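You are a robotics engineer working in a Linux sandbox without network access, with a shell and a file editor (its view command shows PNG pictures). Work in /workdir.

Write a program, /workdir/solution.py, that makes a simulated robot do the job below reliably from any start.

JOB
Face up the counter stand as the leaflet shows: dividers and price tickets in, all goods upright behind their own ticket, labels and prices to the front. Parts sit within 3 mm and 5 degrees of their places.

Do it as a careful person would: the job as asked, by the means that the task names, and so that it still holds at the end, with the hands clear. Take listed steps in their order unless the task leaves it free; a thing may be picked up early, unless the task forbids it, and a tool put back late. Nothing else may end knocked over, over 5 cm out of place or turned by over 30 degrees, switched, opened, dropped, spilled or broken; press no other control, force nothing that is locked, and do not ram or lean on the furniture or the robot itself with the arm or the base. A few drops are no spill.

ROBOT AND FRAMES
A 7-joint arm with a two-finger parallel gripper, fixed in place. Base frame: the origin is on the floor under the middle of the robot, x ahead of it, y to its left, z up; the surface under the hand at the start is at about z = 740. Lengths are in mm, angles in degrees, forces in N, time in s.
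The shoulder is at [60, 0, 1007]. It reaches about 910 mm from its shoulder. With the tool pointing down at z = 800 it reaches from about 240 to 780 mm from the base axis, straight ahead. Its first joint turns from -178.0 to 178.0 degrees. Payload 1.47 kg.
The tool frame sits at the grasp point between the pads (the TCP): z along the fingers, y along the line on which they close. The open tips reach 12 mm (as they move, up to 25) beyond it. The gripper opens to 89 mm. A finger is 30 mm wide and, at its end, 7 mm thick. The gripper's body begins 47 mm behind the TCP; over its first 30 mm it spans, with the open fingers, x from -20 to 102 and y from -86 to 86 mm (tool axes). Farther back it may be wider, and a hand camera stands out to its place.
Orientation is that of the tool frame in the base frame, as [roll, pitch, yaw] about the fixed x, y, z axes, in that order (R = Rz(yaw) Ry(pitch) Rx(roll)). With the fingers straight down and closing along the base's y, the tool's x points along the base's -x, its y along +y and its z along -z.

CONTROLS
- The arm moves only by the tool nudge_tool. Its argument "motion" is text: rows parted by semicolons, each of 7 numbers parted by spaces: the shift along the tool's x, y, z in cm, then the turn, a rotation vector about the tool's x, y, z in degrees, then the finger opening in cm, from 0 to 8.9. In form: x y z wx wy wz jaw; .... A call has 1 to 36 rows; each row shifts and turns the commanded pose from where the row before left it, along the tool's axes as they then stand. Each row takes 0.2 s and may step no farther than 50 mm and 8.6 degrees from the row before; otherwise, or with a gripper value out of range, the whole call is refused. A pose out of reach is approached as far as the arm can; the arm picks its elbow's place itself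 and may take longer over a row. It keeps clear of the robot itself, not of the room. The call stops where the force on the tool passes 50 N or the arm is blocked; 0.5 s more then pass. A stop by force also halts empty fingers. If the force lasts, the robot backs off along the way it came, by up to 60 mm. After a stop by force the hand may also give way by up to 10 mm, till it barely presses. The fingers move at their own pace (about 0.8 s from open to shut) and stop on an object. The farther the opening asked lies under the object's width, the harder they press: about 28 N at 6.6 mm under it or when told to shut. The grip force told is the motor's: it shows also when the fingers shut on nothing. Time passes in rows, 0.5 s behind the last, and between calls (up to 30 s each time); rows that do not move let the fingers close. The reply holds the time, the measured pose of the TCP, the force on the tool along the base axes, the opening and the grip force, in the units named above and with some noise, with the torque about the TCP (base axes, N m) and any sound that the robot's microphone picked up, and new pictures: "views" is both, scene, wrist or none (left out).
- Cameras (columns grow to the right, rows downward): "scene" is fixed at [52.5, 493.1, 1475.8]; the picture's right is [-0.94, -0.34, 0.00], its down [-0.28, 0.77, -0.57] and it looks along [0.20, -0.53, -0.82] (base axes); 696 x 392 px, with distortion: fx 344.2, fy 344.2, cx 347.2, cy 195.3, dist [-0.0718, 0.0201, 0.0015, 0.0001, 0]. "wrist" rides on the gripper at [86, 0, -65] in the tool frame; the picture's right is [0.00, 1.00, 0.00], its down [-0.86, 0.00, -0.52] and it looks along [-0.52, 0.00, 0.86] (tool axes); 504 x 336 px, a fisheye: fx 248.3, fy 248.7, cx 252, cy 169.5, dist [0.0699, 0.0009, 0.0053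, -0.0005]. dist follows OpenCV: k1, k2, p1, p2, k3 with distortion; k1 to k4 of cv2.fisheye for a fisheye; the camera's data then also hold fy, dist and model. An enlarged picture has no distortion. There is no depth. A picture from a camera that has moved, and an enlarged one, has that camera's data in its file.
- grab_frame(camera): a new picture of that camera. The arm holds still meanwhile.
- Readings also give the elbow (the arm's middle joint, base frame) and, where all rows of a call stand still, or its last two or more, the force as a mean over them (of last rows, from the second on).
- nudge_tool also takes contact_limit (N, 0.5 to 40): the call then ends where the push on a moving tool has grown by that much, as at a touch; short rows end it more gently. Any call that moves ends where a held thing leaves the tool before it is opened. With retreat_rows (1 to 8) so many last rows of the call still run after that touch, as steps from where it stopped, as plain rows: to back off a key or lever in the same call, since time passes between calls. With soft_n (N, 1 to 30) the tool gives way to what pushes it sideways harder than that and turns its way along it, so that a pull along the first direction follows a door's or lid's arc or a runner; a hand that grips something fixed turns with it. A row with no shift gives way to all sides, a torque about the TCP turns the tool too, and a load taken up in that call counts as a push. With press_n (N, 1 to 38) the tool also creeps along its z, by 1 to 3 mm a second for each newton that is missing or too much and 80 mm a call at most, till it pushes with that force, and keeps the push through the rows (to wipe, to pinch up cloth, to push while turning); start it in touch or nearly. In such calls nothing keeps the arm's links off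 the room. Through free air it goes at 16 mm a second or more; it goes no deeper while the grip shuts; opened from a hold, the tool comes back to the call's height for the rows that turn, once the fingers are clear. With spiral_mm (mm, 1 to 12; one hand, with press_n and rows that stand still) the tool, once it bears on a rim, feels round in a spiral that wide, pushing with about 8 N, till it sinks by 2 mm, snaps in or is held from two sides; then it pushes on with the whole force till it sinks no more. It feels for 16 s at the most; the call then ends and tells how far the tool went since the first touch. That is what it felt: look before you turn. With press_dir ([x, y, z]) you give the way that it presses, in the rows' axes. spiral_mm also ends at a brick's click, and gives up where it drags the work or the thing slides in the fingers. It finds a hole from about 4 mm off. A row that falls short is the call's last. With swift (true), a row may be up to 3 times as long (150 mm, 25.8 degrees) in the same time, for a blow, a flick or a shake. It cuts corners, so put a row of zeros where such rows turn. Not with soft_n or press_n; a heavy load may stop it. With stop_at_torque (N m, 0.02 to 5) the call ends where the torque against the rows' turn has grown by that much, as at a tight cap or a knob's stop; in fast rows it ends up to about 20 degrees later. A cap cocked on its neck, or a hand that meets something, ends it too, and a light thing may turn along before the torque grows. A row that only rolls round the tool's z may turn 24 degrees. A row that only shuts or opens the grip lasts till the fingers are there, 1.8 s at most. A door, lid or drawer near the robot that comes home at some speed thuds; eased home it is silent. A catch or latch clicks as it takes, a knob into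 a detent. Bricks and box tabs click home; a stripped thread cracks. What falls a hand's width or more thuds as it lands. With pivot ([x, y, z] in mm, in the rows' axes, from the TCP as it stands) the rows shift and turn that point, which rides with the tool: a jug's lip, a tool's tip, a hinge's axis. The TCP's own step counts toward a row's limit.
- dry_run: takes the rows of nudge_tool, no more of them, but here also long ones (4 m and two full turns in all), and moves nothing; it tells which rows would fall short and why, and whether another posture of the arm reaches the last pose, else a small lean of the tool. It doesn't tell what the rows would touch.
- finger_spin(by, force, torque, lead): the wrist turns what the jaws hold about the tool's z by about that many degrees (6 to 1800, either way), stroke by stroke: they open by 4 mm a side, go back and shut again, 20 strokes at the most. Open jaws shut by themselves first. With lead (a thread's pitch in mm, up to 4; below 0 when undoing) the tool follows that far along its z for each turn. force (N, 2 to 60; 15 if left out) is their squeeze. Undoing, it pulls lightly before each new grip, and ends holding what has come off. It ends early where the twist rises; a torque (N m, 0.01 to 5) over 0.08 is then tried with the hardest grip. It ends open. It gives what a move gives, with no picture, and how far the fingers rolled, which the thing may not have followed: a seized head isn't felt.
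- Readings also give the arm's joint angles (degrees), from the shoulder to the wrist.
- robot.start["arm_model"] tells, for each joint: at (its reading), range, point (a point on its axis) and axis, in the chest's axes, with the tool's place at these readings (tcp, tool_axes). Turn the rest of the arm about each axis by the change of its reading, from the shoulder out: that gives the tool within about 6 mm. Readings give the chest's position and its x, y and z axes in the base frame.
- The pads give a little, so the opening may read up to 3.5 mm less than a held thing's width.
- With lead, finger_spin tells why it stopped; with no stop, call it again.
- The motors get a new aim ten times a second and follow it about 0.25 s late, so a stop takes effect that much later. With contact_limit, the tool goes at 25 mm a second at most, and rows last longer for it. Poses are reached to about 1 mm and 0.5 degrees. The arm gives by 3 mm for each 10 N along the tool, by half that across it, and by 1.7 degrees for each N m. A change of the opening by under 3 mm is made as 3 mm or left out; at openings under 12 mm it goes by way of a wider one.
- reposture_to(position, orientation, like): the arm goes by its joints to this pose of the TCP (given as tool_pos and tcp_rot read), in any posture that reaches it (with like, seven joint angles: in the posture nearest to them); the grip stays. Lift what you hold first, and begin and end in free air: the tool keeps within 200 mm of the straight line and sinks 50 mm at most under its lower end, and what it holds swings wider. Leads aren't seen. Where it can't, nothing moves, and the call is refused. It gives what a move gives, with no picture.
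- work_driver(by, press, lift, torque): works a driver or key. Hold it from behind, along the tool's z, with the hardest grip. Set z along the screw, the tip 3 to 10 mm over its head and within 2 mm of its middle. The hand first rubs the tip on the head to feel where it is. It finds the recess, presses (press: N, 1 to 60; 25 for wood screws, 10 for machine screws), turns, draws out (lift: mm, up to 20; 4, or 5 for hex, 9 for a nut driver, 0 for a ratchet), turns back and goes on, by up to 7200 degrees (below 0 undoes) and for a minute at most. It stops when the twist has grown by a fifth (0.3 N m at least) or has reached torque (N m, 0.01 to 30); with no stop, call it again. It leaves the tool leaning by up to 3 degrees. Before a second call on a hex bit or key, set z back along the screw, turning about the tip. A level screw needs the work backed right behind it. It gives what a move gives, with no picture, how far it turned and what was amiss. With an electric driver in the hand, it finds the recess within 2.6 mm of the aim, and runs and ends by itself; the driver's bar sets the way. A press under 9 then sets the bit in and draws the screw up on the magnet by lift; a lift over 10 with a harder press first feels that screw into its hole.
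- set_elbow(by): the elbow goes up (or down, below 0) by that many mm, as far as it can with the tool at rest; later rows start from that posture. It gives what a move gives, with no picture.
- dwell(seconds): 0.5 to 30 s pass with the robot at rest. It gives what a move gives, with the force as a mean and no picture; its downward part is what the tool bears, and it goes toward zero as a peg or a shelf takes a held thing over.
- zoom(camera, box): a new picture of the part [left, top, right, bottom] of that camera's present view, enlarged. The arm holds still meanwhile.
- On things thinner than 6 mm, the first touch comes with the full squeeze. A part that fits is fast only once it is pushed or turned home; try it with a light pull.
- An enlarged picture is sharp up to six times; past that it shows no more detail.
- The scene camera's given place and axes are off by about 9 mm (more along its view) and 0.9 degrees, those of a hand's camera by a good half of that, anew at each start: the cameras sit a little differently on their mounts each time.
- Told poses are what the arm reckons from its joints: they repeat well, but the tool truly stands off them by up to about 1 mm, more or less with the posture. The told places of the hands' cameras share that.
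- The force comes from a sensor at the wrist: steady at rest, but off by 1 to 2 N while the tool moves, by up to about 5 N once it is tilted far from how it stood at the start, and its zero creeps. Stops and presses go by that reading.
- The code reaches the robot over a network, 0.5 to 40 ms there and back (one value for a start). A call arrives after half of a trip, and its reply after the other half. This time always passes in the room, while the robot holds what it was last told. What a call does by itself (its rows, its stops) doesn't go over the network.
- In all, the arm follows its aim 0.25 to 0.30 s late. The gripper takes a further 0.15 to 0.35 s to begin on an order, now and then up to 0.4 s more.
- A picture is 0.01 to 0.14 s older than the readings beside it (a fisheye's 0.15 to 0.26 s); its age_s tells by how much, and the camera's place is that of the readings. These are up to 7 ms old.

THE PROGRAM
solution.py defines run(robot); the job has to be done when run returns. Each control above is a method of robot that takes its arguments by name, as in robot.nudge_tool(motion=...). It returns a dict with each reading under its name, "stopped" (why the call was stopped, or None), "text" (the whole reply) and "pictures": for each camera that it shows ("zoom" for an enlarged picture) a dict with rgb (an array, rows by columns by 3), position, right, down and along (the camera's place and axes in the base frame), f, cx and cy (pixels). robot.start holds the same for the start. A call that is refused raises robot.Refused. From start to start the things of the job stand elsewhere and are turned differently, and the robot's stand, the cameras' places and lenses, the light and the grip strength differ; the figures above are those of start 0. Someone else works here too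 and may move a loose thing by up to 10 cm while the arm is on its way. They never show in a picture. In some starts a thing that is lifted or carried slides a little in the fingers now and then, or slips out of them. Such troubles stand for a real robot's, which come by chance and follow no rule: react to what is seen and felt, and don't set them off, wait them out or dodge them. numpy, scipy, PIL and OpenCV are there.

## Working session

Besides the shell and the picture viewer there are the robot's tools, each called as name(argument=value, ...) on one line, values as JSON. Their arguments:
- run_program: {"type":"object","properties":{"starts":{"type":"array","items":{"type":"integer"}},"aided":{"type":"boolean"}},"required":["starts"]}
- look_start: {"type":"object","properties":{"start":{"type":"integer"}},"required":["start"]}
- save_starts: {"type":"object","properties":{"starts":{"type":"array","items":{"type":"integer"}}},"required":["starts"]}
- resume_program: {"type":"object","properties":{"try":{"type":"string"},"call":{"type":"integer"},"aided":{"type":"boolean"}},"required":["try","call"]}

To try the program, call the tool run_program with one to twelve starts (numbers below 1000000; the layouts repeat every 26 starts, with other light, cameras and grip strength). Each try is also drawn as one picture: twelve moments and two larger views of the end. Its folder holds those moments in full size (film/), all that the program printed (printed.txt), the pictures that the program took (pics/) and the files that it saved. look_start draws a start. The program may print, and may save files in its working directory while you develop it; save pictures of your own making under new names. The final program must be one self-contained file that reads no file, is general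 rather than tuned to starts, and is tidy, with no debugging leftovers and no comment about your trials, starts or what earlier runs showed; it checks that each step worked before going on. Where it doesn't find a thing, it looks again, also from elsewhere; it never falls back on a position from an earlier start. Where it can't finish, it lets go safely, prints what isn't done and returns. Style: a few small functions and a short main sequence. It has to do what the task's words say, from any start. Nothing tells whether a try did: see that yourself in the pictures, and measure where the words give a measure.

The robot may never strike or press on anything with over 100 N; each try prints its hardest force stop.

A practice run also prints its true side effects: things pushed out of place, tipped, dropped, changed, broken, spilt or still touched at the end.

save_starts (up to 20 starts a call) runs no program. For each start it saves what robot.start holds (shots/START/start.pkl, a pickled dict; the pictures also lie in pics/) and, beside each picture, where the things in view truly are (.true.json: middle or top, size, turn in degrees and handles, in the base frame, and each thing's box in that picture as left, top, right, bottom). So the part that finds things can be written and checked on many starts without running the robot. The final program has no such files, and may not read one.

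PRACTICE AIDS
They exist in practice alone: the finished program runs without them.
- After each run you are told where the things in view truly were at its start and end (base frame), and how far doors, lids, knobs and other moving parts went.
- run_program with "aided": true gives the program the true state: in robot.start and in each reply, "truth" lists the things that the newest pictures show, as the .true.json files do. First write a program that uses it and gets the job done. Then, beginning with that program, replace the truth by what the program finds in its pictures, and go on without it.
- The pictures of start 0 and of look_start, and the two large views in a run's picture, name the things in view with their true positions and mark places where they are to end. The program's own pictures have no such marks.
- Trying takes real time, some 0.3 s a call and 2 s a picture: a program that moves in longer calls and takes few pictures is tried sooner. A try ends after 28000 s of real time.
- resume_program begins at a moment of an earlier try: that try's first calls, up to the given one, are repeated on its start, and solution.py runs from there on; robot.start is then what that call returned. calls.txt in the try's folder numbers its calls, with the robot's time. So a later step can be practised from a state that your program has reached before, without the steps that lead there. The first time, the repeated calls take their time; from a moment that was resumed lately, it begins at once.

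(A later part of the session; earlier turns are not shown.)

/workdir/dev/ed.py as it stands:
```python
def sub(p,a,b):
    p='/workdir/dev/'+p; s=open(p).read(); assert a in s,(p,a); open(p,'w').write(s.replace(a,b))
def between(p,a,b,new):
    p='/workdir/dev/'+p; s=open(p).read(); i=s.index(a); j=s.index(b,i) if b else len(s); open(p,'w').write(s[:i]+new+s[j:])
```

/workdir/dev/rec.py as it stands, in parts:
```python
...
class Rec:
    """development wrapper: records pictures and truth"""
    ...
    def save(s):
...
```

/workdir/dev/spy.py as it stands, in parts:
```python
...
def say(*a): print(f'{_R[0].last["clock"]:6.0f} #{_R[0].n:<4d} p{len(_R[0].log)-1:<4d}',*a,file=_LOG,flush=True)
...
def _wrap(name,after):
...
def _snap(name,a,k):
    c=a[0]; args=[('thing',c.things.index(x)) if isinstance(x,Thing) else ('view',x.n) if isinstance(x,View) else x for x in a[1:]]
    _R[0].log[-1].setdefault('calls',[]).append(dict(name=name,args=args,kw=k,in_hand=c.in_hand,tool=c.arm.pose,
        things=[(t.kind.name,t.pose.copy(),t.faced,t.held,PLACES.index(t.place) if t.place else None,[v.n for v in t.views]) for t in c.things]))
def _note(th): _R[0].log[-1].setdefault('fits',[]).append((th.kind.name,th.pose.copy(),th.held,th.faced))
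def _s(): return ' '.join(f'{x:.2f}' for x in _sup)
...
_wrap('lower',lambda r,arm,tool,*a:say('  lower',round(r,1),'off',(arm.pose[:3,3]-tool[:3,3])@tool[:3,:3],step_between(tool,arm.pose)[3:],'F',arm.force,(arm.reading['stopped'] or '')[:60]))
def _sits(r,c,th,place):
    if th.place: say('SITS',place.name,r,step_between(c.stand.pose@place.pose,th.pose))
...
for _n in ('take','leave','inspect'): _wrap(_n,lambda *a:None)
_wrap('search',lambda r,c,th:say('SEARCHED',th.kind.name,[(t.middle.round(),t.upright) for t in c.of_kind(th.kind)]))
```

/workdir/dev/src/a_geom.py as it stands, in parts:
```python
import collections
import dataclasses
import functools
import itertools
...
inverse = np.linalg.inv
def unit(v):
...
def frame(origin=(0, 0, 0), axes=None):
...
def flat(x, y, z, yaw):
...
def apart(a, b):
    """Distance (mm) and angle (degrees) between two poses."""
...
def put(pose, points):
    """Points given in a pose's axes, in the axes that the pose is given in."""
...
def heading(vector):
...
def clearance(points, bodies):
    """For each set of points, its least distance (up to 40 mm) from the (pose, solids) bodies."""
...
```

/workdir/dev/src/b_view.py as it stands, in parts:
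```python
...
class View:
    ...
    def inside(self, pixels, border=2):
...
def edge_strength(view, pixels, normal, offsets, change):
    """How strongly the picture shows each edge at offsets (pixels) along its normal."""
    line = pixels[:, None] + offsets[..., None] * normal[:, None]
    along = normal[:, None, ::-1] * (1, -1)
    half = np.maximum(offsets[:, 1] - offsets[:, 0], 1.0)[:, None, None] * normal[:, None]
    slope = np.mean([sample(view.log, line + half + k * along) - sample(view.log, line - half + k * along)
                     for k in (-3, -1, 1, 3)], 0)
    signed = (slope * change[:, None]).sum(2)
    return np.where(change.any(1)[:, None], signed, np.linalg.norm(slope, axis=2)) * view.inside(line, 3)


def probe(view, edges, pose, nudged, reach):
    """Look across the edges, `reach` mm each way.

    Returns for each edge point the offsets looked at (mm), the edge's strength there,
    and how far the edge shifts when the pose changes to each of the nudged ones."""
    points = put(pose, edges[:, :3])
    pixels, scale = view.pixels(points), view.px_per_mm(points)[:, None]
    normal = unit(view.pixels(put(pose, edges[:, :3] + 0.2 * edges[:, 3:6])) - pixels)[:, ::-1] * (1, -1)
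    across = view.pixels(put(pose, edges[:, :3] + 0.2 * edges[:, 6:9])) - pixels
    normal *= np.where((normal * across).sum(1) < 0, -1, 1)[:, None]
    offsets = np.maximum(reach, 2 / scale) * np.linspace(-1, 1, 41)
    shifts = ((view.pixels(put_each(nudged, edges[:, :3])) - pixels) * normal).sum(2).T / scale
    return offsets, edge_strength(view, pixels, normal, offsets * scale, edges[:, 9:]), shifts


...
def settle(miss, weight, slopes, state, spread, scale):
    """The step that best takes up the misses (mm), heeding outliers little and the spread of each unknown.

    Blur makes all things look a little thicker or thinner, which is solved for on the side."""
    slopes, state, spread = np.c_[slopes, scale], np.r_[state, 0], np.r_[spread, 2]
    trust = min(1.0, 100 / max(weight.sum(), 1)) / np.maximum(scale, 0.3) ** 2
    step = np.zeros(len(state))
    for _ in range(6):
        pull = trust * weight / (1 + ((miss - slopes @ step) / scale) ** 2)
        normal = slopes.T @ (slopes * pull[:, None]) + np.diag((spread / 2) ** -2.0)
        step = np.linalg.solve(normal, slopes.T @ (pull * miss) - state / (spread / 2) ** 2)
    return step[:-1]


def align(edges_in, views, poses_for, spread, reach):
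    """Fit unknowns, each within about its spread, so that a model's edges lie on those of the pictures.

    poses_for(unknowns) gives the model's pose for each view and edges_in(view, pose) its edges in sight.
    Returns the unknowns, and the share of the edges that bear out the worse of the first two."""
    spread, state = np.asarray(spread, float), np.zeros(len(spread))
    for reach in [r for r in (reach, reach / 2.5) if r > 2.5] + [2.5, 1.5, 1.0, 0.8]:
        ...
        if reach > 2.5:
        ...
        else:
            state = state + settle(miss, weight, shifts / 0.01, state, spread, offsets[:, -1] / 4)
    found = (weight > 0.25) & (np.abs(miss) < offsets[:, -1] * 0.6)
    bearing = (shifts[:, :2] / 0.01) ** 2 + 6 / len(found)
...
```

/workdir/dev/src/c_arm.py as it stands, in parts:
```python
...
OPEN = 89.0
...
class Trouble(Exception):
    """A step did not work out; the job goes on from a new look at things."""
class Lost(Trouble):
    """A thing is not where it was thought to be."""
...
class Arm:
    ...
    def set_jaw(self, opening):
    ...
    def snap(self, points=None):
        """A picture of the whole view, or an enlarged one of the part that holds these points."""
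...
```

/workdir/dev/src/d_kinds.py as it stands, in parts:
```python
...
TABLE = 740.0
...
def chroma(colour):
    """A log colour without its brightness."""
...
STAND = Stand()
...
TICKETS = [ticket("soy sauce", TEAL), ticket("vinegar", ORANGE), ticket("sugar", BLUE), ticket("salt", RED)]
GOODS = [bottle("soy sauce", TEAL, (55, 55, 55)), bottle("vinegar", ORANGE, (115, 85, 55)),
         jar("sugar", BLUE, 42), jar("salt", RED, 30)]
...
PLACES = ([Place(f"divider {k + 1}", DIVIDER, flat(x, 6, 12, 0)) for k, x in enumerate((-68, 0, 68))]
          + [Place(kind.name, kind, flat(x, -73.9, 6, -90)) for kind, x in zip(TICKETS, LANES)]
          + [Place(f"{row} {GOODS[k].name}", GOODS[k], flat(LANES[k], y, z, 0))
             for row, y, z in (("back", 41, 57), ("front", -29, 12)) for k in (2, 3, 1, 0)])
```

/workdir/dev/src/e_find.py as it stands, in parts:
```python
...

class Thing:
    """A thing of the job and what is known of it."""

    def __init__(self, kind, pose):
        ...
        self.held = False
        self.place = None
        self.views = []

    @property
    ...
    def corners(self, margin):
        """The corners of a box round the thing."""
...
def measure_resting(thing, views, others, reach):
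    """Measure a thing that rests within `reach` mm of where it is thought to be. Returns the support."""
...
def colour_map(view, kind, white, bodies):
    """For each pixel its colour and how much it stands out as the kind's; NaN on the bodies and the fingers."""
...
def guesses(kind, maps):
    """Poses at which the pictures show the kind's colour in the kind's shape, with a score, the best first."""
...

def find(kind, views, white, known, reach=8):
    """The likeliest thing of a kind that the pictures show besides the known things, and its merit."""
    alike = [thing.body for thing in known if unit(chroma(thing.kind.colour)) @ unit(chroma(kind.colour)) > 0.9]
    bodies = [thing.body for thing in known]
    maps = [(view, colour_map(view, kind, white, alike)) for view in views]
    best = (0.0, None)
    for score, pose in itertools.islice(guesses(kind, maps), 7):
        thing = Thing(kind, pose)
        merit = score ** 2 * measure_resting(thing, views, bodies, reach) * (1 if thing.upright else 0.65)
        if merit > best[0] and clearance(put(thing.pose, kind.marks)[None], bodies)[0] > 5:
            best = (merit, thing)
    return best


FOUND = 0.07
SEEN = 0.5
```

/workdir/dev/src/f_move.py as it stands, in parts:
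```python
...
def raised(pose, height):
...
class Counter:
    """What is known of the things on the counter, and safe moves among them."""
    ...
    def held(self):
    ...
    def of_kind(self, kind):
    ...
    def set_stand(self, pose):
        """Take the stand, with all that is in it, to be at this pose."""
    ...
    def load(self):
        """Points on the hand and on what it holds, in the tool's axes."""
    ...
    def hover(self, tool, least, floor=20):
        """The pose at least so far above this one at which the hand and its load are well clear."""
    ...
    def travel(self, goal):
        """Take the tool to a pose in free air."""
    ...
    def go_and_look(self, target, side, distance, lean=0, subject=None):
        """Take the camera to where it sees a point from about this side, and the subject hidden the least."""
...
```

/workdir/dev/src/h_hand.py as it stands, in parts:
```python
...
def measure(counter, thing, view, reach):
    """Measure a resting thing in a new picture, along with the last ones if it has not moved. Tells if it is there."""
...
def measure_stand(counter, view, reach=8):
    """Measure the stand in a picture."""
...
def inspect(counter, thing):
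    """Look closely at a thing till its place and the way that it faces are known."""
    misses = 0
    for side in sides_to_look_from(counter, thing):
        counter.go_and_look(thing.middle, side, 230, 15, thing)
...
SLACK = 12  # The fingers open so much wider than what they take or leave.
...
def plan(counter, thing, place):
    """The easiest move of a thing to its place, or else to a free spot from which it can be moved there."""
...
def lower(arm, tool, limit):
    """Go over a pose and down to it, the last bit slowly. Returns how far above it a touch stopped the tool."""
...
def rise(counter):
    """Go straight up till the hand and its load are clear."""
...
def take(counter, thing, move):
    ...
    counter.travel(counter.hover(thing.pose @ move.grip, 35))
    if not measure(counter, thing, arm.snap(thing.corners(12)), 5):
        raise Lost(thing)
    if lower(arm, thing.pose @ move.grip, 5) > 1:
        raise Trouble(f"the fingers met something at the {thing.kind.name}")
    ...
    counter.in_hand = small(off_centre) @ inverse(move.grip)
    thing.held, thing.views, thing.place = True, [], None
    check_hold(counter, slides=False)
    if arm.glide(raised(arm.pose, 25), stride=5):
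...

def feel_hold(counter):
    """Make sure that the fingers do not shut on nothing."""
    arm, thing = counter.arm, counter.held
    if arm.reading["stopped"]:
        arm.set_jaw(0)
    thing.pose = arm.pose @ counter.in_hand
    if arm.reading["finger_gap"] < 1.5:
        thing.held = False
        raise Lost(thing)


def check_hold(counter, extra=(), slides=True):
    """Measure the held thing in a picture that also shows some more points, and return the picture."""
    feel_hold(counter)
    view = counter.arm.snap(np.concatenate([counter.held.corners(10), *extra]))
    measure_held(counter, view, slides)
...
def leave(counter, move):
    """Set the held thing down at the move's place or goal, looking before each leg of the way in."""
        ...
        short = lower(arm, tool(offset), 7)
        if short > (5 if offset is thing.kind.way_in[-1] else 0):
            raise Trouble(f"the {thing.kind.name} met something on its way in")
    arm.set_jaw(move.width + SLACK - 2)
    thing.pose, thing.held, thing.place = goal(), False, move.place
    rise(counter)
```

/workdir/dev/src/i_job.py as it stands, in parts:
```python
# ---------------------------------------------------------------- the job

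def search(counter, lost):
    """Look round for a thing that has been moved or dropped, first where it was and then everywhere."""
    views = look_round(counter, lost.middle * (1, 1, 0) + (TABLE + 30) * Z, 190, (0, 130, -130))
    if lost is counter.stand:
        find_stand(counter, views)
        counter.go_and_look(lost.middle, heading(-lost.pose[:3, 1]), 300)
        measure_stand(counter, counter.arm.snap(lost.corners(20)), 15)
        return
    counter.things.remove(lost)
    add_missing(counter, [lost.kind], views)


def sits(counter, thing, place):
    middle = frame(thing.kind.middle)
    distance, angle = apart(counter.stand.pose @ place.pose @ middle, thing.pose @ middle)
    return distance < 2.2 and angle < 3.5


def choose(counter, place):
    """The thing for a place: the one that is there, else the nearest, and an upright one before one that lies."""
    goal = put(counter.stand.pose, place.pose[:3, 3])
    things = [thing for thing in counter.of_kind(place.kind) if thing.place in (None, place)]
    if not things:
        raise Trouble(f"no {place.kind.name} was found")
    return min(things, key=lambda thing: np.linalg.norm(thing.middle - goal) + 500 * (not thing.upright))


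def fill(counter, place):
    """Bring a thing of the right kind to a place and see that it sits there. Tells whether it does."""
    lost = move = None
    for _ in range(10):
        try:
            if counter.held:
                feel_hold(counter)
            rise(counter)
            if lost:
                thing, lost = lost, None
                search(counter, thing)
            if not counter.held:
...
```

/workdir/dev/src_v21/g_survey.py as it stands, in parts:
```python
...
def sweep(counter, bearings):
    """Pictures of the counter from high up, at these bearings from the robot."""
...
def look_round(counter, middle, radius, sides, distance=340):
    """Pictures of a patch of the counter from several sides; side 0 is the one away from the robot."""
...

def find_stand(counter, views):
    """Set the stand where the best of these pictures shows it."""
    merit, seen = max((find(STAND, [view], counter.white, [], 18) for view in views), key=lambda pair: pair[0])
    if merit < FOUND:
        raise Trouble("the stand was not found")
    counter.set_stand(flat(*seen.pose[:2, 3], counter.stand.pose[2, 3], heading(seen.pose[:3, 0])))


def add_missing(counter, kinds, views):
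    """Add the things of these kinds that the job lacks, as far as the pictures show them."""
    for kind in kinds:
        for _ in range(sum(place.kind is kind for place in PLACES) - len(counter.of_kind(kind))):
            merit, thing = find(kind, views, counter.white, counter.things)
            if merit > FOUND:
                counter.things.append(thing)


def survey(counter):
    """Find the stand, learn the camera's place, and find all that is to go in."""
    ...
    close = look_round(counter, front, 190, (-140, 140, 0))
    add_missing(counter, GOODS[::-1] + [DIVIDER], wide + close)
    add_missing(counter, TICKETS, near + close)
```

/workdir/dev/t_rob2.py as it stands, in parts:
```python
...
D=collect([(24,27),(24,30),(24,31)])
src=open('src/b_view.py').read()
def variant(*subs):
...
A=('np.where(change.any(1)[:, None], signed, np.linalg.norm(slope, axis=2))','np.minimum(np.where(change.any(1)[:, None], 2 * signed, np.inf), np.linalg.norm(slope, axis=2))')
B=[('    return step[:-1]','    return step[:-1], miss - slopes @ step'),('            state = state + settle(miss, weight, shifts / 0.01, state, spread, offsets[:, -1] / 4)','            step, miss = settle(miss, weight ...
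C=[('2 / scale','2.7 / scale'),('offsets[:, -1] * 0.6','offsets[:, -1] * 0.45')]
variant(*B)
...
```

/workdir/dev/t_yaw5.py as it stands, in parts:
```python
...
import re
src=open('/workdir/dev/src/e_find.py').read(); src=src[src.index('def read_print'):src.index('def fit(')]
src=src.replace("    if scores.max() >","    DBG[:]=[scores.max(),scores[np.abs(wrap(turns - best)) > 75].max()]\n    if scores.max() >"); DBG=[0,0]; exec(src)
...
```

```bash
cd /workdir/dev; python - <<'EOF'
from ed import *
f='src/b_view.py'
sub(f,'''    signed = (slope * change[:, None]).sum(2)
    return np.where(change.any(1)[:, None], signed, np.linalg.norm(slope, axis=2)) * view.inside(line, 3)''','''    signed = np.where(change.any(1)[:, None], (slope * change[:, None]).sum(2), np.inf)
    return np.minimum(2 * signed, np.linalg.norm(slope, axis=2)) * view.inside(line, 3)''')
sub(f,'    return step[:-1]','    return step[:-1], miss - slopes @ step')
sub(f,'''The step that best takes up the misses (mm), heeding outliers little and the spread of each unknown.

    Blur makes''','''The step that best takes up the misses (mm), and what is left of them. Outliers count for little.

    Blur makes''')
sub(f,'            state = state + settle(miss, weight, shifts / 0.01, state, spread, offsets[:, -1] / 4)','            step, miss = settle(miss, weight, shifts / 0.01, state, spread, offsets[:, -1] / 4)\n            state = state + step')
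sub(f,'2 / scale','2.7 / scale'); sub(f,'offsets[:, -1] * 0.6','offsets[:, -1] * 0.45')

f='src/e_find.py'
between(f,'def find(kind',None,'''def find(kind, views, white, known, reach=8):
    """The things of a kind that the pictures seem to show besides the known things, with a merit, the best first."""
    alike = [thing.body for thing in known if unit(chroma(thing.kind.colour)) @ unit(chroma(kind.colour)) > 0.9]
    bodies = [thing.body for thing in known]
    maps = [(view, colour_map(view, kind, white, alike)) for view in views]
    found = []
    for score, pose in itertools.islice(guesses(kind, maps), 7):
        thing = Thing(kind, pose)
        merit = score ** 2 * measure_resting(thing, views, bodies, reach) * (1 if thing.upright else 0.65)
        if merit > FOUND and clearance(put(thing.pose, kind.marks)[None], bodies)[0] > 5:
            found.append((merit, thing))
    return best_first(found)


def best_first(found):
    return sorted(found, key=lambda pair: -pair[0])
''')
sub(f,'''class Thing:
''','''FOUND = 0.06  # The least merit of a find.
SEEN = 0.5  # The least share of a thing's edges that a picture has to bear out.


class Thing:
''')
sub(f,'''        self.place = None
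''','''        self.place = None
        self.taken_from = None
''')

f='src/g_survey.py'
between(f,'def find_stand(','def survey(','''def find_stand(counter, views):
    """Set the stand where the best of these pictures shows it."""
    found = best_first(pair for view in views for pair in find(STAND, [view], counter.white, [], 18))
    if not found:
        raise Trouble("the stand was not found")
    seen = found[0][1].pose
    counter.set_stand(flat(*seen[:2, 3], counter.stand.pose[2, 3], heading(seen[:3, 0])))


def add_things(counter, kinds, views):
    """Add as many things of these kinds as the job takes, as far as the pictures show them."""
    for kind in kinds:
        for _ in range(sum(place.kind is kind for place in PLACES)):
            counter.things += [thing for _, thing in find(kind, views, counter.white, counter.things)[:1]]


''')
sub(f,'add_missing(counter, GOODS','add_things(counter, GOODS'); sub(f,'add_missing(counter, TICKETS','add_things(counter, TICKETS')

f='src/h_hand.py'
sub(f,'''    misses = 0
    for side in sides_to_look_from''','''    thing.faced, thing.views, misses = False, [], 0
    for side in sides_to_look_from''')
sub(f,'''    if not measure(counter, thing, arm.snap(thing.corners(12)), 5):
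        raise Lost(thing)
''','''    if not measure(counter, thing, arm.snap(thing.corners(12)), 5):
        raise Trouble(f"the {thing.kind.name} is not seen under the hand")
''')
sub(f,'''    thing.held, thing.views, thing.place = True, [], None
''','''    thing.held, thing.views, thing.taken_from = True, [], (thing.pose, thing.place)
    thing.place = None
''')
between(f,'def feel_hold(','def check_hold(','''def feel_hold(counter):
    """Make sure that the fingers do not shut on nothing."""
    arm, thing = counter.arm, counter.held
    if arm.reading["stopped"]:
        arm.set_jaw(0)
    thing.pose = arm.pose @ counter.in_hand
    if arm.reading["finger_gap"] < 1.5:
        thing.held = False
        if apart(thing.pose, thing.taken_from[0])[0] > 80:
            raise Lost(thing)
        thing.pose, thing.place = thing.taken_from
        raise Trouble(f"the {thing.kind.name} slipped out")


''')
sub(f,'''        if short > (5 if offset is thing.kind.way_in[-1] else 0):
            raise Trouble(f"the {thing.kind.name} met something on its way in")
    arm.set_jaw(move.width + SLACK - 2)
    thing.pose, thing.held, thing.place = goal(), False, move.place
    rise(counter)
''','''        if short > (5.5 if offset is thing.kind.way_in[-1] else 0):
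            raise Trouble(f"the {thing.kind.name} met something on its way in")
    let_go(counter, goal(), move.place)


def let_go(counter, pose, place):
    thing = counter.held
    counter.arm.set_jaw(counter.arm.gap + SLACK - 2)
    thing.pose, thing.held, thing.place = pose, False, place
    rise(counter)


def put_back(counter):
    """Set the held thing down where it was taken from."""
    check_hold(counter)
    pose, place = counter.held.taken_from
    pose = counter.stand.pose @ place.pose if place else pose
    tool = pose @ inverse(counter.in_hand)
    counter.travel(counter.hover(tool, 30))
    lower(counter.arm, raised(tool, -2.5), 7)
    let_go(counter, pose, place)
''')
open('src/i_job.py','w').write('''# ---------------------------------------------------------------- the job

def search_stand(counter):
    """Find the stand again after it has been moved."""
    stand = counter.stand
    find_stand(counter, look_round(counter, stand.middle, 230, (180, 130, -130)))
    counter.go_and_look(stand.middle, heading(-stand.pose[:3, 1]), 300)
    measure_stand(counter, counter.arm.snap(stand.corners(20)), 15)


def wider_looks(counter, near):
    """Sets of pictures: from round a point, then from round the stand, then of the whole counter."""
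    yield look_round(counter, near * (1, 1, 0) + (TABLE + 30) * Z, 190, (0, 130, -130))
    yield look_round(counter, put(counter.stand.pose, (0, -120, 30)), 230, (60, 180, -60))
    yield sweep(counter, (-30, 0, 30, 60, 95))


def search(counter, kind, near):
    """Find a thing that has been moved, dropped or overlooked. What seems to be one is checked from close by."""
    counter.arm.set_jaw(OPEN)
    wrong = []
    for views in wider_looks(counter, near):
        found = best_first(pair for some in [views] + [[view] for view in views]
                           for pair in find(kind, some, counter.white, counter.things))
        new = (thing for _, thing in found if all(np.linalg.norm(thing.middle - spot) > 15 for spot in wrong))
        for thing in itertools.islice(new, 4):
            wrong.append(thing.middle)
            with contextlib.suppress(Trouble):
                inspect(counter, thing)
                counter.things.append(thing)
                return
    raise Trouble(f"no {kind.name} was found")


def sits(counter, thing, place, leeway=1.0):
    middle = frame(thing.kind.middle)
    distance, angle = apart(counter.stand.pose @ place.pose @ middle, thing.pose @ middle)
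    return distance < 2.1 * leeway and angle < 3.5 * leeway


def choose(counter, place):
    """The thing for a place: the one that is there, else the nearest, and an upright one before one that lies."""
    goal = put(counter.stand.pose, place.pose[:3, 3])
    if not any(thing.place in (None, place) for thing in counter.of_kind(place.kind)):
        search(counter, place.kind, goal)
    return min((thing for thing in counter.of_kind(place.kind) if thing.place in (None, place)),
               key=lambda thing: np.linalg.norm(thing.middle - goal) + 500 * (not thing.upright))


def recover(counter, trouble):
    """Get the hand clear, and look for what has gone missing."""
    lost = getattr(trouble, "thing", None)
    if counter.held:
        feel_hold(counter)
    rise(counter)
    if lost is counter.stand:
        search_stand(counter)
    elif lost in counter.things:
        counter.things.remove(lost)
        search(counter, lost.kind, lost.middle)


def fill(counter, place):
    """Bring a thing of the right kind to a place and see that it sits there. Tells whether it does."""
    trouble, move, setbacks = None, None, 0
    for _ in range(14):
        try:
            recover(counter, trouble)
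            trouble = None
            if counter.held and (move is None or setbacks > 3):
                put_back(counter)
            if not counter.held:
                thing = choose(counter, place)
                inspect(counter, thing)
                if sits(counter, thing, place):
                    thing.place = place
                    return True
                move, setbacks = plan(counter, thing, place), 0
                take(counter, thing, move)
            leave(counter, move)
        except Trouble as new:
            print(f"{place.name}: {new}")
            trouble, setbacks = new, setbacks + 1
    return False


def look_over(counter):
    """Look at the whole stand from two sides. Returns the places in which nothing is seen to sit."""
    stand, views = counter.stand, []
    counter.arm.set_jaw(OPEN)
    for side in (20, -20):
        counter.go_and_look(stand.middle, heading(-stand.pose[:3, 1]) + side, 290)
        views.append(counter.arm.snap(np.r_[stand.corners(0), raised(stand.pose, 200)[None, :3, 3]]))
        measure_stand(counter, views[-1])
    placed = [thing for thing in counter.things if thing.place]
    good = [thing.place for thing in placed if measure_resting(thing, views, counter.bodies(thing), 3) > SEEN - 0.1
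            and sits(counter, thing, thing.place, 1.25)]
    return [place for place in PLACES if place not in good]


def attempt(step, counter, times):
    """Run a step till it goes through, so many times at the most. Returns what it returns, or else None."""
    for _ in range(times):
        try:
            return step(counter) or ()
        except Trouble as trouble:
            print(trouble)
''')
sub('src/a_geom.py','import collections\n','import collections\nimport contextlib\n')
sub('spy.py',"_wrap('search',lambda r,c,th:say('SEARCHED',th.kind.name,[(t.middle.round(),t.upright) for t in c.of_kind(th.kind)]))","_wrap('search',lambda r,c,kind,*a:say('SEARCHED',kind.name,[(t.middle.round(),t.upright) for t in c.of_kind(kind)]))\nfor _n in ('put_back','search_stand','look_over'): _wrap(_n,lambda r,*a,n=_n:say(n.upper(),r and [p.name for p in r]))")
sub('spy.py',"def _sits(r,c,th,place):","def _sits(r,c,th,place,*a):")
sub('spy.py',"args=[('thing',c.things.index(x)) if","things=c.things+[x for x in a if isinstance(x,Thing) and x not in c.things]; args=[('thing',things.index(x)) if")
sub('spy.py',"for t in c.things]))\ndef _note","for t in things]))\ndef _note")
open('x9.py','w').write('''add_things=_fromtruth
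def run(robot):
    robot=Rec(robot); _R[0]=robot; c=Counter(robot)
    try:
        survey(c); robot.log[0]['mount']=c.arm.mount
        for place in PLACES:
            if not fill(c,place): break
        look_over(c)
    except Exception: print(traceback.format_exc()[-600:])
    robot.save()
''')
EOF
sh mk.sh
```

```text
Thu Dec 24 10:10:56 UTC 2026
```

run_program(starts=[30,27], aided=true)

```text
start 30: the program ran to its end; ended at 3096 s after 2107 calls; force stops 0; side effects: none; picture: runs/029_start30/film.png
truly, at the start (base frame, mm): counter stand middle [531.0, 214.0, 802.0], turned -91.0 degrees; lane divider middle [288.0, 320.0, 787.0], turned 1.0 degrees; lane divider middle [324.0, 321.0, 787.0], turned 1.0 degrees; lane divider middle [360.0, 322.0, 787.0], turned 1.0 degrees; soy sauce price ticket middle [358.0, 130.0, 764.0], turned -89.0 degrees; small soy sauce bottle middle [370.0, 550.0, 767.0], turned 0.0 degrees; small soy sauce bottle middle [470.0, -75.0, 819.0], turned 80.0 degrees; vinegar price ticket middle [297.0, 202.0, 764.0], turned -89.0 degrees; small vinegar bottle middle [470.0, 555.0, 819.0], turned -165.0 degrees; small vinegar bottle middle [370.0, -70.0, 767.0], turned -180.0 degrees; sugar price ticket middle [299.0, 128.0, 764.0], turned -89.0 degrees; small sugar jar middle [470.0, 471.0, 795.0], turned -30.0 degrees; small sugar jar middle [470.0, 9.0, 795.0], turned 130.0 degrees; salt price ticket middle [357.0, 204.0, 764.0], turned -89.0 degrees; small salt jar middle [470.0, 639.0, 795.0], turned 40.0 degrees; small salt jar middle [469.0, -177.0, 795.0], turned -166.0 degrees
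truly, at the end (base frame, mm): counter stand middle [531.0, 214.0, 802.0], turned -91.0 degrees; lane divider middle [536.0, 214.0, 794.0], turned -91.0 degrees; lane divider middle [408.0, 327.0, 750.0], turned -172.0 degrees; lane divider middle [538.0, 281.0, 794.0], turned -91.0 degrees; soy sauce price ticket middle [358.0, 130.0, 764.0], turned -88.0 degrees; small soy sauce bottle middle [370.0, 550.0, 767.0], turned 0.0 degrees; small soy sauce bottle middle [470.0, -75.0, 819.0], turned 80.0 degrees; vinegar price ticket middle [296.0, 202.0, 764.0], turned -88.0 degrees; small vinegar bottle middle [470.0, 555.0, 819.0], turned -165.0 degrees; small vinegar bottle middle [370.0, -70.0, 767.0], turned -180.0 degrees; sugar price ticket middle [298.0, 128.0, 764.0], turned -88.0 degrees; small sugar jar middle [470.0, 471.0, 795.0], turned -30.0 degrees; small sugar jar middle [470.0, 9.0, 795.0], turned 130.0 degrees; salt price ticket middle [356.0, 204.0, 764.0], turned -88.0 degrees; small salt jar middle [470.0, 639.0, 795.0], turned 40.0 degrees; small salt jar middle [469.0, -177.0, 795.0], turned -166.0 degrees
divider 2: a move was stopped: the held thing left the tool; the commanded pose is now the measured one
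divider 2: the divider is not where it was
divider 2: no divider was found
divider 3: no divider was found
divider 3: no divider was found
divider 3: no divider was found
divider 3: no divider was found
divider 3: no divider was found
divider 3: no divider was found
divider 3: no divider was found
divider 3: no divider was found
divider 3: no divider was found
divider 3: no divider was found
divider 3: no divider was found
divider 3: no divider was found
divider 3: no divider was found
divider 3: no divider was found

start 27: the program ran to its end; ended at 1127 s after 750 calls; force stops 0; side effects: none; picture: runs/029_start27/film.png
truly, at the start (base frame, mm): counter stand middle [340.0, 484.0, 802.0], turned -53.0 degrees; lane divider middle [123.0, 368.0, 787.0], turned 47.0 degrees; lane divider middle [148.0, 394.0, 787.0], turned 47.0 degrees; lane divider middle [173.0, 420.0, 787.0], turned 47.0 degrees; soy sauce price ticket middle [308.0, 284.0, 764.0], turned -43.0 degrees; small soy sauce bottle middle [14.0, 580.0, 767.0], turned 45.0 degrees; small soy sauce bottle middle [527.0, 209.0, 819.0], turned 125.0 degrees; vinegar price ticket middle [213.0, 291.0, 764.0], turned -43.0 degrees; small vinegar bottle middle [81.0, 654.0, 819.0], turned -120.0 degrees; small vinegar bottle middle [453.0, 141.0, 767.0], turned -135.0 degrees; sugar price ticket middle [267.0, 240.0, 764.0], turned -43.0 degrees; small sugar jar middle [126.0, 590.0, 795.0], turned 91.0 degrees; small sugar jar middle [467.0, 268.0, 795.0], turned 175.0 degrees; salt price ticket middle [254.0, 335.0, 764.0], turned -43.0 degrees; small salt jar middle [22.0, 713.0, 795.0], turned 85.0 degrees; small salt jar middle [586.0, 149.0, 795.0], turned -100.0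 degrees
truly, at the end (base frame, mm): counter stand middle [340.0, 484.0, 802.0], turned -53.0 degrees; lane divider middle [385.0, 432.0, 794.0], turned -53.0 degrees; lane divider middle [345.0, 487.0, 794.0], turned -53.0 degrees; lane divider middle [305.0, 542.0, 794.0], turned -53.0 degrees; soy sauce price ticket middle [220.0, 522.0, 765.0], turned -53.0 degrees; small soy sauce bottle middle [257.0, 549.0, 827.0], turned -52.0 degrees; small soy sauce bottle middle [313.0, 590.0, 872.0], turned -54.0 degrees; vinegar price ticket middle [261.0, 468.0, 765.0], turned -54.0 degrees; small vinegar bottle middle [353.0, 535.0, 872.0], turned -54.0 degrees; small vinegar bottle middle [298.0, 492.0, 827.0], turned -52.0 degrees; sugar price ticket middle [301.0, 413.0, 765.0], turned -54.0 degrees; small sugar jar middle [337.0, 440.0, 803.0], turned -53.0 degrees; small sugar jar middle [393.0, 481.0, 848.0], turned -53.0 degrees; salt price ticket middle [342.0, 358.0, 765.0], turned -53.0 degrees; small salt jar middle [378.0, 386.0, 803.0], turned -55.0 degrees; small salt jar middle [435.0, 427.0, 848.0], turned -52.0 degrees
divider 1: the divider slipped out
salt ticket: the salt ticket met something on its way in
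```

```bash
cd /workdir/dev; sed -n 1,40p ../runs/029_start30/log.txt | cut -c1-170; grep -n "PLAN\|SITS\|!!\|STOP\|LOOK\|SOUND" ../runs/029_start27/log.txt | cut -c1-130
```

```text
    67 #52   p14     measure divider True 0.74  err [-0.6 -1.3 -0. ] yaw 0.4 tilt 0.0/0
    67 #52   p14   PLAN divider 1 direct lean 0 side -90
    77 #59   p15     measure divider True 0.87 0.65  err [-0.4 -1.5  0.1] yaw 0.2 tilt 0.0/0
    82 #61   p15     lower 0.0 off [ 0.1 -0.  -0.5] [ 0.1 -0.3  0.2] F [ 0.2 -0.1 -0.3] 
    84 #63   p16     held True 0.75 gap 4.0 slid [-0.6  0.5  0.3  0.2  0.4  0.2] err [-0.7 -1.  -0.7] yaw -0.1 tilt 0.2/0
    87 #66   p17     held True 0.82 gap 4.0 slid [-0.2 -0.4 -0.   0.2  0.2  0.1] err [ 0.8 -1.1  0.5] yaw -0.1 tilt 0.3/0
    99 #74   p18     held True 0.86 gap 4.0 slid [-0.2 -0.2 -0.4  0.3 -0.  -0.2] err [ 0.3 -1.2  0.8] yaw 0.2 tilt 3.1/3
    99 #74   p18     stand 0.90 err [ 1.3 -1.3  0.6] yaw 0.1 tilt 0.1/0
   105 #76   p18     lower 0.0 off [ 0.1 -0.4 -0.2] [-0.4  0.2 -0.2] F [ 0.   0.  -0.5] 
   105 #77   p19     held True 0.91 gap 4.0 slid [-0.  -0.2 -0.6  0.2  0.4 -0.2] err [ 0.4 -1.   0.7] yaw 0.3 tilt 2.3/2
   105 #77   p19     stand 0.88 err [ 1.1 -1.1  0.6] yaw 0.1 tilt 0.1/0
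   110 #79   p19     lower 0.0 off [ 0.9 -0.   0.6] [-0.1  0.2  0. ] F [-2.5  0.2  0.3] 
   126 #89   p20     stand 0.97 err [ 1.  -1.1  0.6] yaw 0.1 tilt 0.1/0
   126 #90   p21     measure divider True 0.88  err [ 0.2 -0.3 -1. ] yaw 0.4 tilt 1.2/0
   126 #90   p21   SITS divider 1 True [ 0.6 -0.8 -1.8 -0.8 -0.8  0.3]
   133 #95   p22     measure divider True 0.66  err [-1.  -1.3 -0. ] yaw 0.1 tilt 0.0/0
   133 #95   p22   PLAN divider 2 direct lean 0 side -90
   141 #101  p23     measure divider True 0.83 0.65  err [-0.  -0.9  0.2] yaw 0.5 tilt 0.0/0
   146 #103  p23     lower 0.0 off [-0.  -0.2 -0.7] [-0.2  0.   0.2] F [0.3 0.2 0. ] 
   148 #105  p24     held True 0.70 gap 4.0 slid [-0.1  0.5  0.4  0.2  0.   0.4] err [-0.5 -0.8  0.4] yaw -0.1 tilt 0.0/0
   151 #108  p25     held True 0.66 gap 4.0 slid [-0.1  0.6 -1.3  0.7  0.1  0.2] err [-0.5 -1.6 18.6] yaw 0.1 tilt 0.5/0
   161 #113  p25   STOP reposture_to the held thing left the tool; the commanded pose is now the measured one
   161 #113  p25   !! leave a move was stopped: the held thing left the tool; the commanded pose is now the measured one 
   194 #132  p29     measure divider False 0.10  err [ 9.9 36.6 37.5] yaw -2.2 tilt 0.0/103
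   200 #136  p30     measure divider False 0.24  err [ 9.9 36.6 37.5] yaw -2.2 tilt 0.0/103
   200 #136  p30   !! inspect the divider is not where it was 0.24
   206 #140  p31     measure divider False 0.19  err [-37.5  -3.2  37.5] yaw 15.8 tilt 0.0/103
   213 #145  p32     measure divider False 0.13  err [-37.5  -3.2  37.5] yaw 15.8 tilt 0.0/103
   213 #145  p32   !! inspect the divider is not where it was 0.13
   236 #160  p36     measure divider False 0.13  err [-7.2 46.8 37.5] yaw 15.2 tilt 0.0/103
   243 #165  p37     measure divider False 0.07  err [-7.2 46.8 37.5] yaw 15.2 tilt 0.0/103
   243 #165  p37   !! inspect the divider is not where it was 0.07
   245 #167  p38     measure divider False 0.26  err [19.1 23.5 37.5] yaw 179.5 tilt 0.0/103
   251 #171  p39     measure divider False 0.11  err [19.1 23.5 37.5] yaw 179.5 tilt 0.0/103
   251 #171  p39   !! inspect the divider is not where it was 0.11
   253 #173  p40     measure divider False 0.10  err [-9.4 19.8 37.5] yaw 3.1 tilt 0.0/103
   260 #178  p41     measure divider False 0.22  err [-9.4 19.8 37.5] yaw 3.1 tilt 0.0/103
   260 #178  p41   !! inspect the divider is not where it was 0.22
   296 #199  p47     measure divider False 0.28  err [-236.6  154.9   -6.5] yaw -140.8 tilt 0.0/0
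   302 #204  p48     measure divider False 0.05  err [-236.6  154.9   -6.5] yaw -140.8 tilt 0.0/0
2:    65 #51   p14   PLAN divider 1 direct lean 0 side -90
6:    84 #63   p16   STOP nudge_tool stopped in row 8: the held thing left the tool; the commanded pose is now the measured one
7:    86 #64   p16   !! take the divider slipped out 0.86
9:    95 #71   p17   PLAN divider 1 direct lean 0 side -90
22:   154 #110  p24   SITS divider 1 True [ 1.2 -0.2 -0.9 -0.6 -0.6  0.4]
24:   161 #115  p25   PLAN divider 2 direct lean 0 side -90
37:   217 #152  p32   SITS divider 2 True [ 1.   0.  -0.6 -0.2 -0.4  0.3]
39:   224 #157  p33   PLAN divider 3 direct lean 0 side 90
52:   267 #188  p40   SITS divider 3 True [ 1.4 -0.6 -0.7 -0.5 -0.7  0.4]
55:   271 #192  p41   PLAN soy sauce ticket direct lean 0 side 90
69:   321 #225  p48   SITS soy sauce ticket True [-0.9 -0.7 -1.3 -0.   0.6 -0.1]
72:   331 #232  p49   PLAN vinegar ticket direct lean 0 side 90
86:   379 #265  p56   SITS vinegar ticket True [-0.9 -1.2 -0.2 -0.4  0.8 -0.2]
89:   390 #272  p57   PLAN sugar ticket direct lean 0 side 90
103:   439 #305  p64   SITS sugar ticket True [-0.6 -0.7 -0.4 -0.1  0.7 -0.2]
108:   463 #323  p67   PLAN salt ticket direct lean 0 side 90
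119:   499 #347  p72   !! leave the salt ticket met something on its way in 
129:   531 #367  p76   SITS salt ticket True [-0.8 -0.3 -0.5  0.1  0.7 -0.1]
132:   538 #372  p77   PLAN back sugar jar direct lean 0 side -15
146:   596 #408  p84   SITS back sugar jar True [-0.3  0.1 -0.1 -0.   0.   1.8]
149:   603 #413  p85   PLAN back salt jar direct lean 0 side 45
163:   648 #444  p92   SITS back salt jar True [-0.2  1.5 -0.  -0.   0.   1.9]
166:   654 #448  p93   PLAN back vinegar bottle direct lean 0 side -15
180:   712 #484  p100  SITS back vinegar bottle True [ 0.4  0.  -0.1 -0.   0.   0.3]
183:   719 #489  p101  PLAN back soy sauce bottle direct lean 0 side 180
197:   766 #520  p108  SITS back soy sauce bottle True [-0.   0.1  0.1  0.  -0.  -1.2]
200:   772 #525  p109  PLAN front sugar jar direct lean 0 side -105
214:   824 #557  p116  SITS front sugar jar True [-0.2 -0.1  0.  -0.   0.   1. ]
217:   832 #563  p117  PLAN front salt jar direct lean 11 side -135
231:   890 #598  p124  SITS front salt jar True [-0.7  0.3  0.1 -0.   0.  -1.1]
234:   898 #604  p125  PLAN front vinegar bottle stage lean 50 side 30
245:   952 #637  p131  PLAN front vinegar bottle direct lean 0 side 60
261:  1007 #674  p140  SITS front vinegar bottle True [ 1.4 -0.6 -0.2  0.  -0.   1.3]
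264:  1016 #680  p141  PLAN front soy sauce bottle stage lean 50 side 120
275:  1067 #712  p147  PLAN front soy sauce bottle direct lean 0 side -90
289:  1119 #744  p154  SITS front soy sauce bottle True [-0.2  0.3 -0.1  0.   0.   2.4]
292:  1127 #750  p156  SITS front salt jar True [-1.5  1.4  0.  -0.   0.   0. ]
293:  1127 #750  p156  SITS back salt jar True [-0.3  1.6 -0.  -0.  -0.   2.5]
294:  1127 #750  p156  SITS front sugar jar True [-1.1  1.1  0.  -0.   0.   1.2]
295:  1127 #750  p156  SITS back sugar jar True [-0.4  0.5 -0.1 -0.   0.   0.9]
296:  1127 #750  p156  SITS back vinegar bottle True [ 0.4  0.6 -0.1 -0.   0.   0.3]
297:  1127 #750  p156  SITS front vinegar bottle True [ 1.7  0.1 -0.2  0.  -0.   1.1]
298:  1127 #750  p156  SITS front soy sauce bottle True [ 0.   0.8 -0.2  0.   0.   2.4]
299:  1127 #750  p156  SITS back soy sauce bottle True [-0.2  0.4  0.1  0.  -0.  -1.6]
300:  1127 #750  p156  SITS divider 3 True [ 0.2 -0.3 -0.2 -0.2 -0.3 -0.4]
301:  1127 #750  p156  SITS divider 2 True [ 0.7  0.6 -0.6  0.4 -0.7 -0.2]
302:  1127 #750  p156  SITS divider 1 True [ 0.3 -0.4  0.1 -0.2 -0.3  0.3]
303:  1127 #750  p156  SITS soy sauce ticket False [-1.3 -1.4 -2.8  0.3  0.5 -0.1]
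304:  1127 #750  p156  SITS vinegar ticket False [-1.7 -1.3 -2.  -1.1  0.7 -0.5]
305:  1127 #750  p156  SITS sugar ticket True [-0.9 -0.6  0.4  0.6  0.4 -0.2]
306:  1127 #750  p156  SITS salt ticket True [-1.2 -1.1 -0.5  0.5  0.4  0.2]
307:  1127 #750  p156  LOOK_OVER ['soy sauce ticket', 'vinegar ticket']
```

View /workdir/runs/029_start27/film.png

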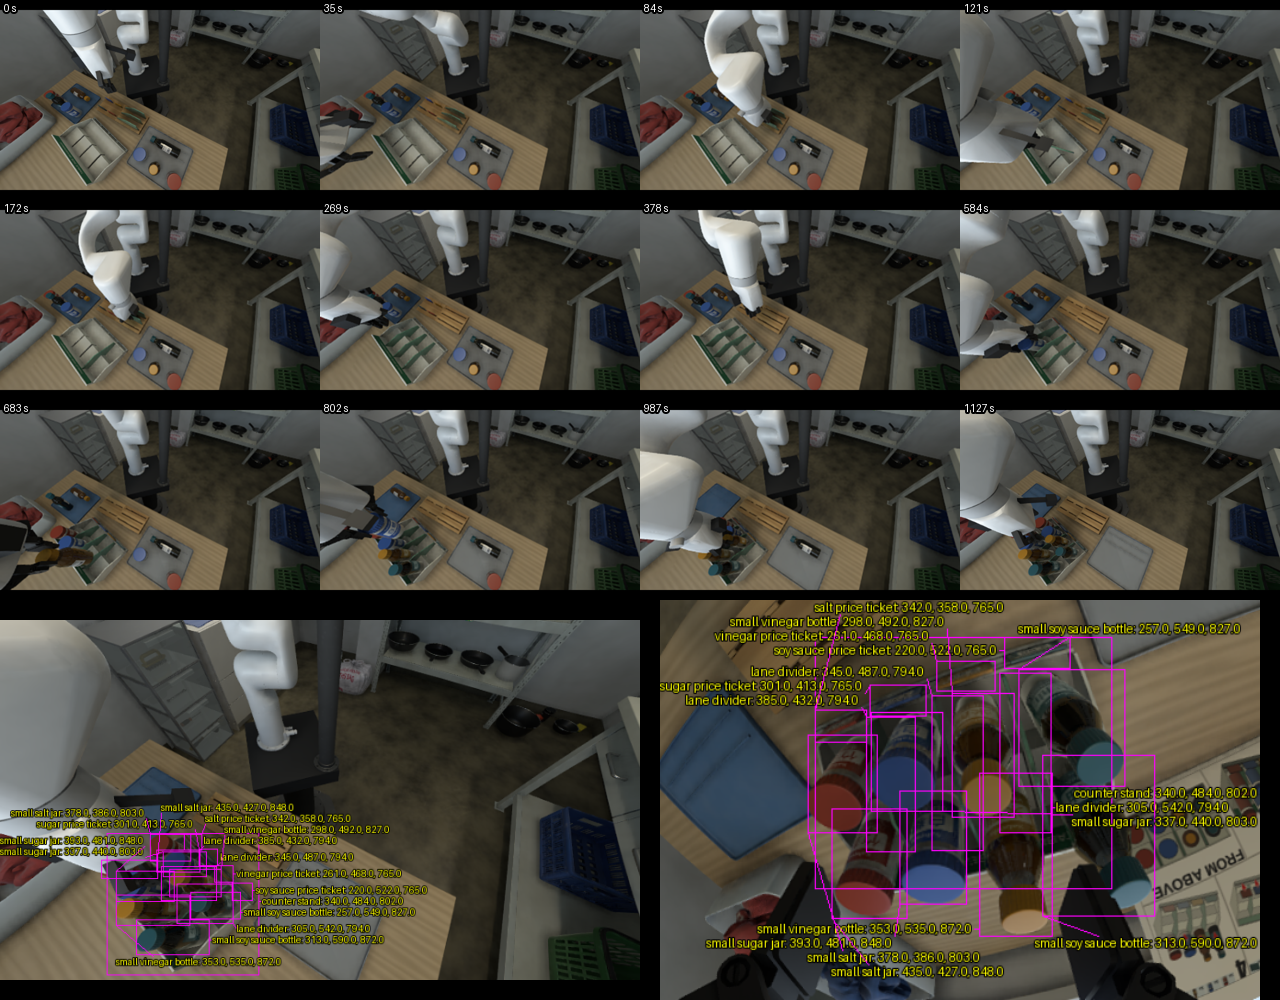

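```bash
cd /workdir/dev; python vw.py 29 30 24 25 17 26 27 29; python - <<'EOF'
from dl import *
L=load(29,30)
for i in (24,25): print([(t['centre'],t['tilt']) for t in L[i]['truth'] if 'divider' in t['name']], L[i]['calls'][0]['tool'][:3,3])
EOF
sed -n 103,114p ../runs/029_start30/calls.txt
```

```text
[([288.0, 320.0, 787.0], 0), ([324.0, 321.0, 787.0], 0), ([537.0, 281.0, 794.0], 0)] [323.7 338.1 831. ]
[([288.0, 320.0, 787.0], 0), ([324.0, 322.0, 805.0], 0), ([537.0, 281.0, 794.0], 0)] [323.4 338.2 865.4]
103 145.9 s nudge_tool
104 148.0 s nudge_tool
105 148.1 s zoom
106 150.1 s nudge_tool
107 151.2 s nudge_tool
108 151.2 s zoom
109 152.7 s reposture_to
110 154.9 s reposture_to
111 157.1 s reposture_to
112 159.3 s reposture_to
113 161.1 s reposture_to
114 162.7 s nudge_tool
```

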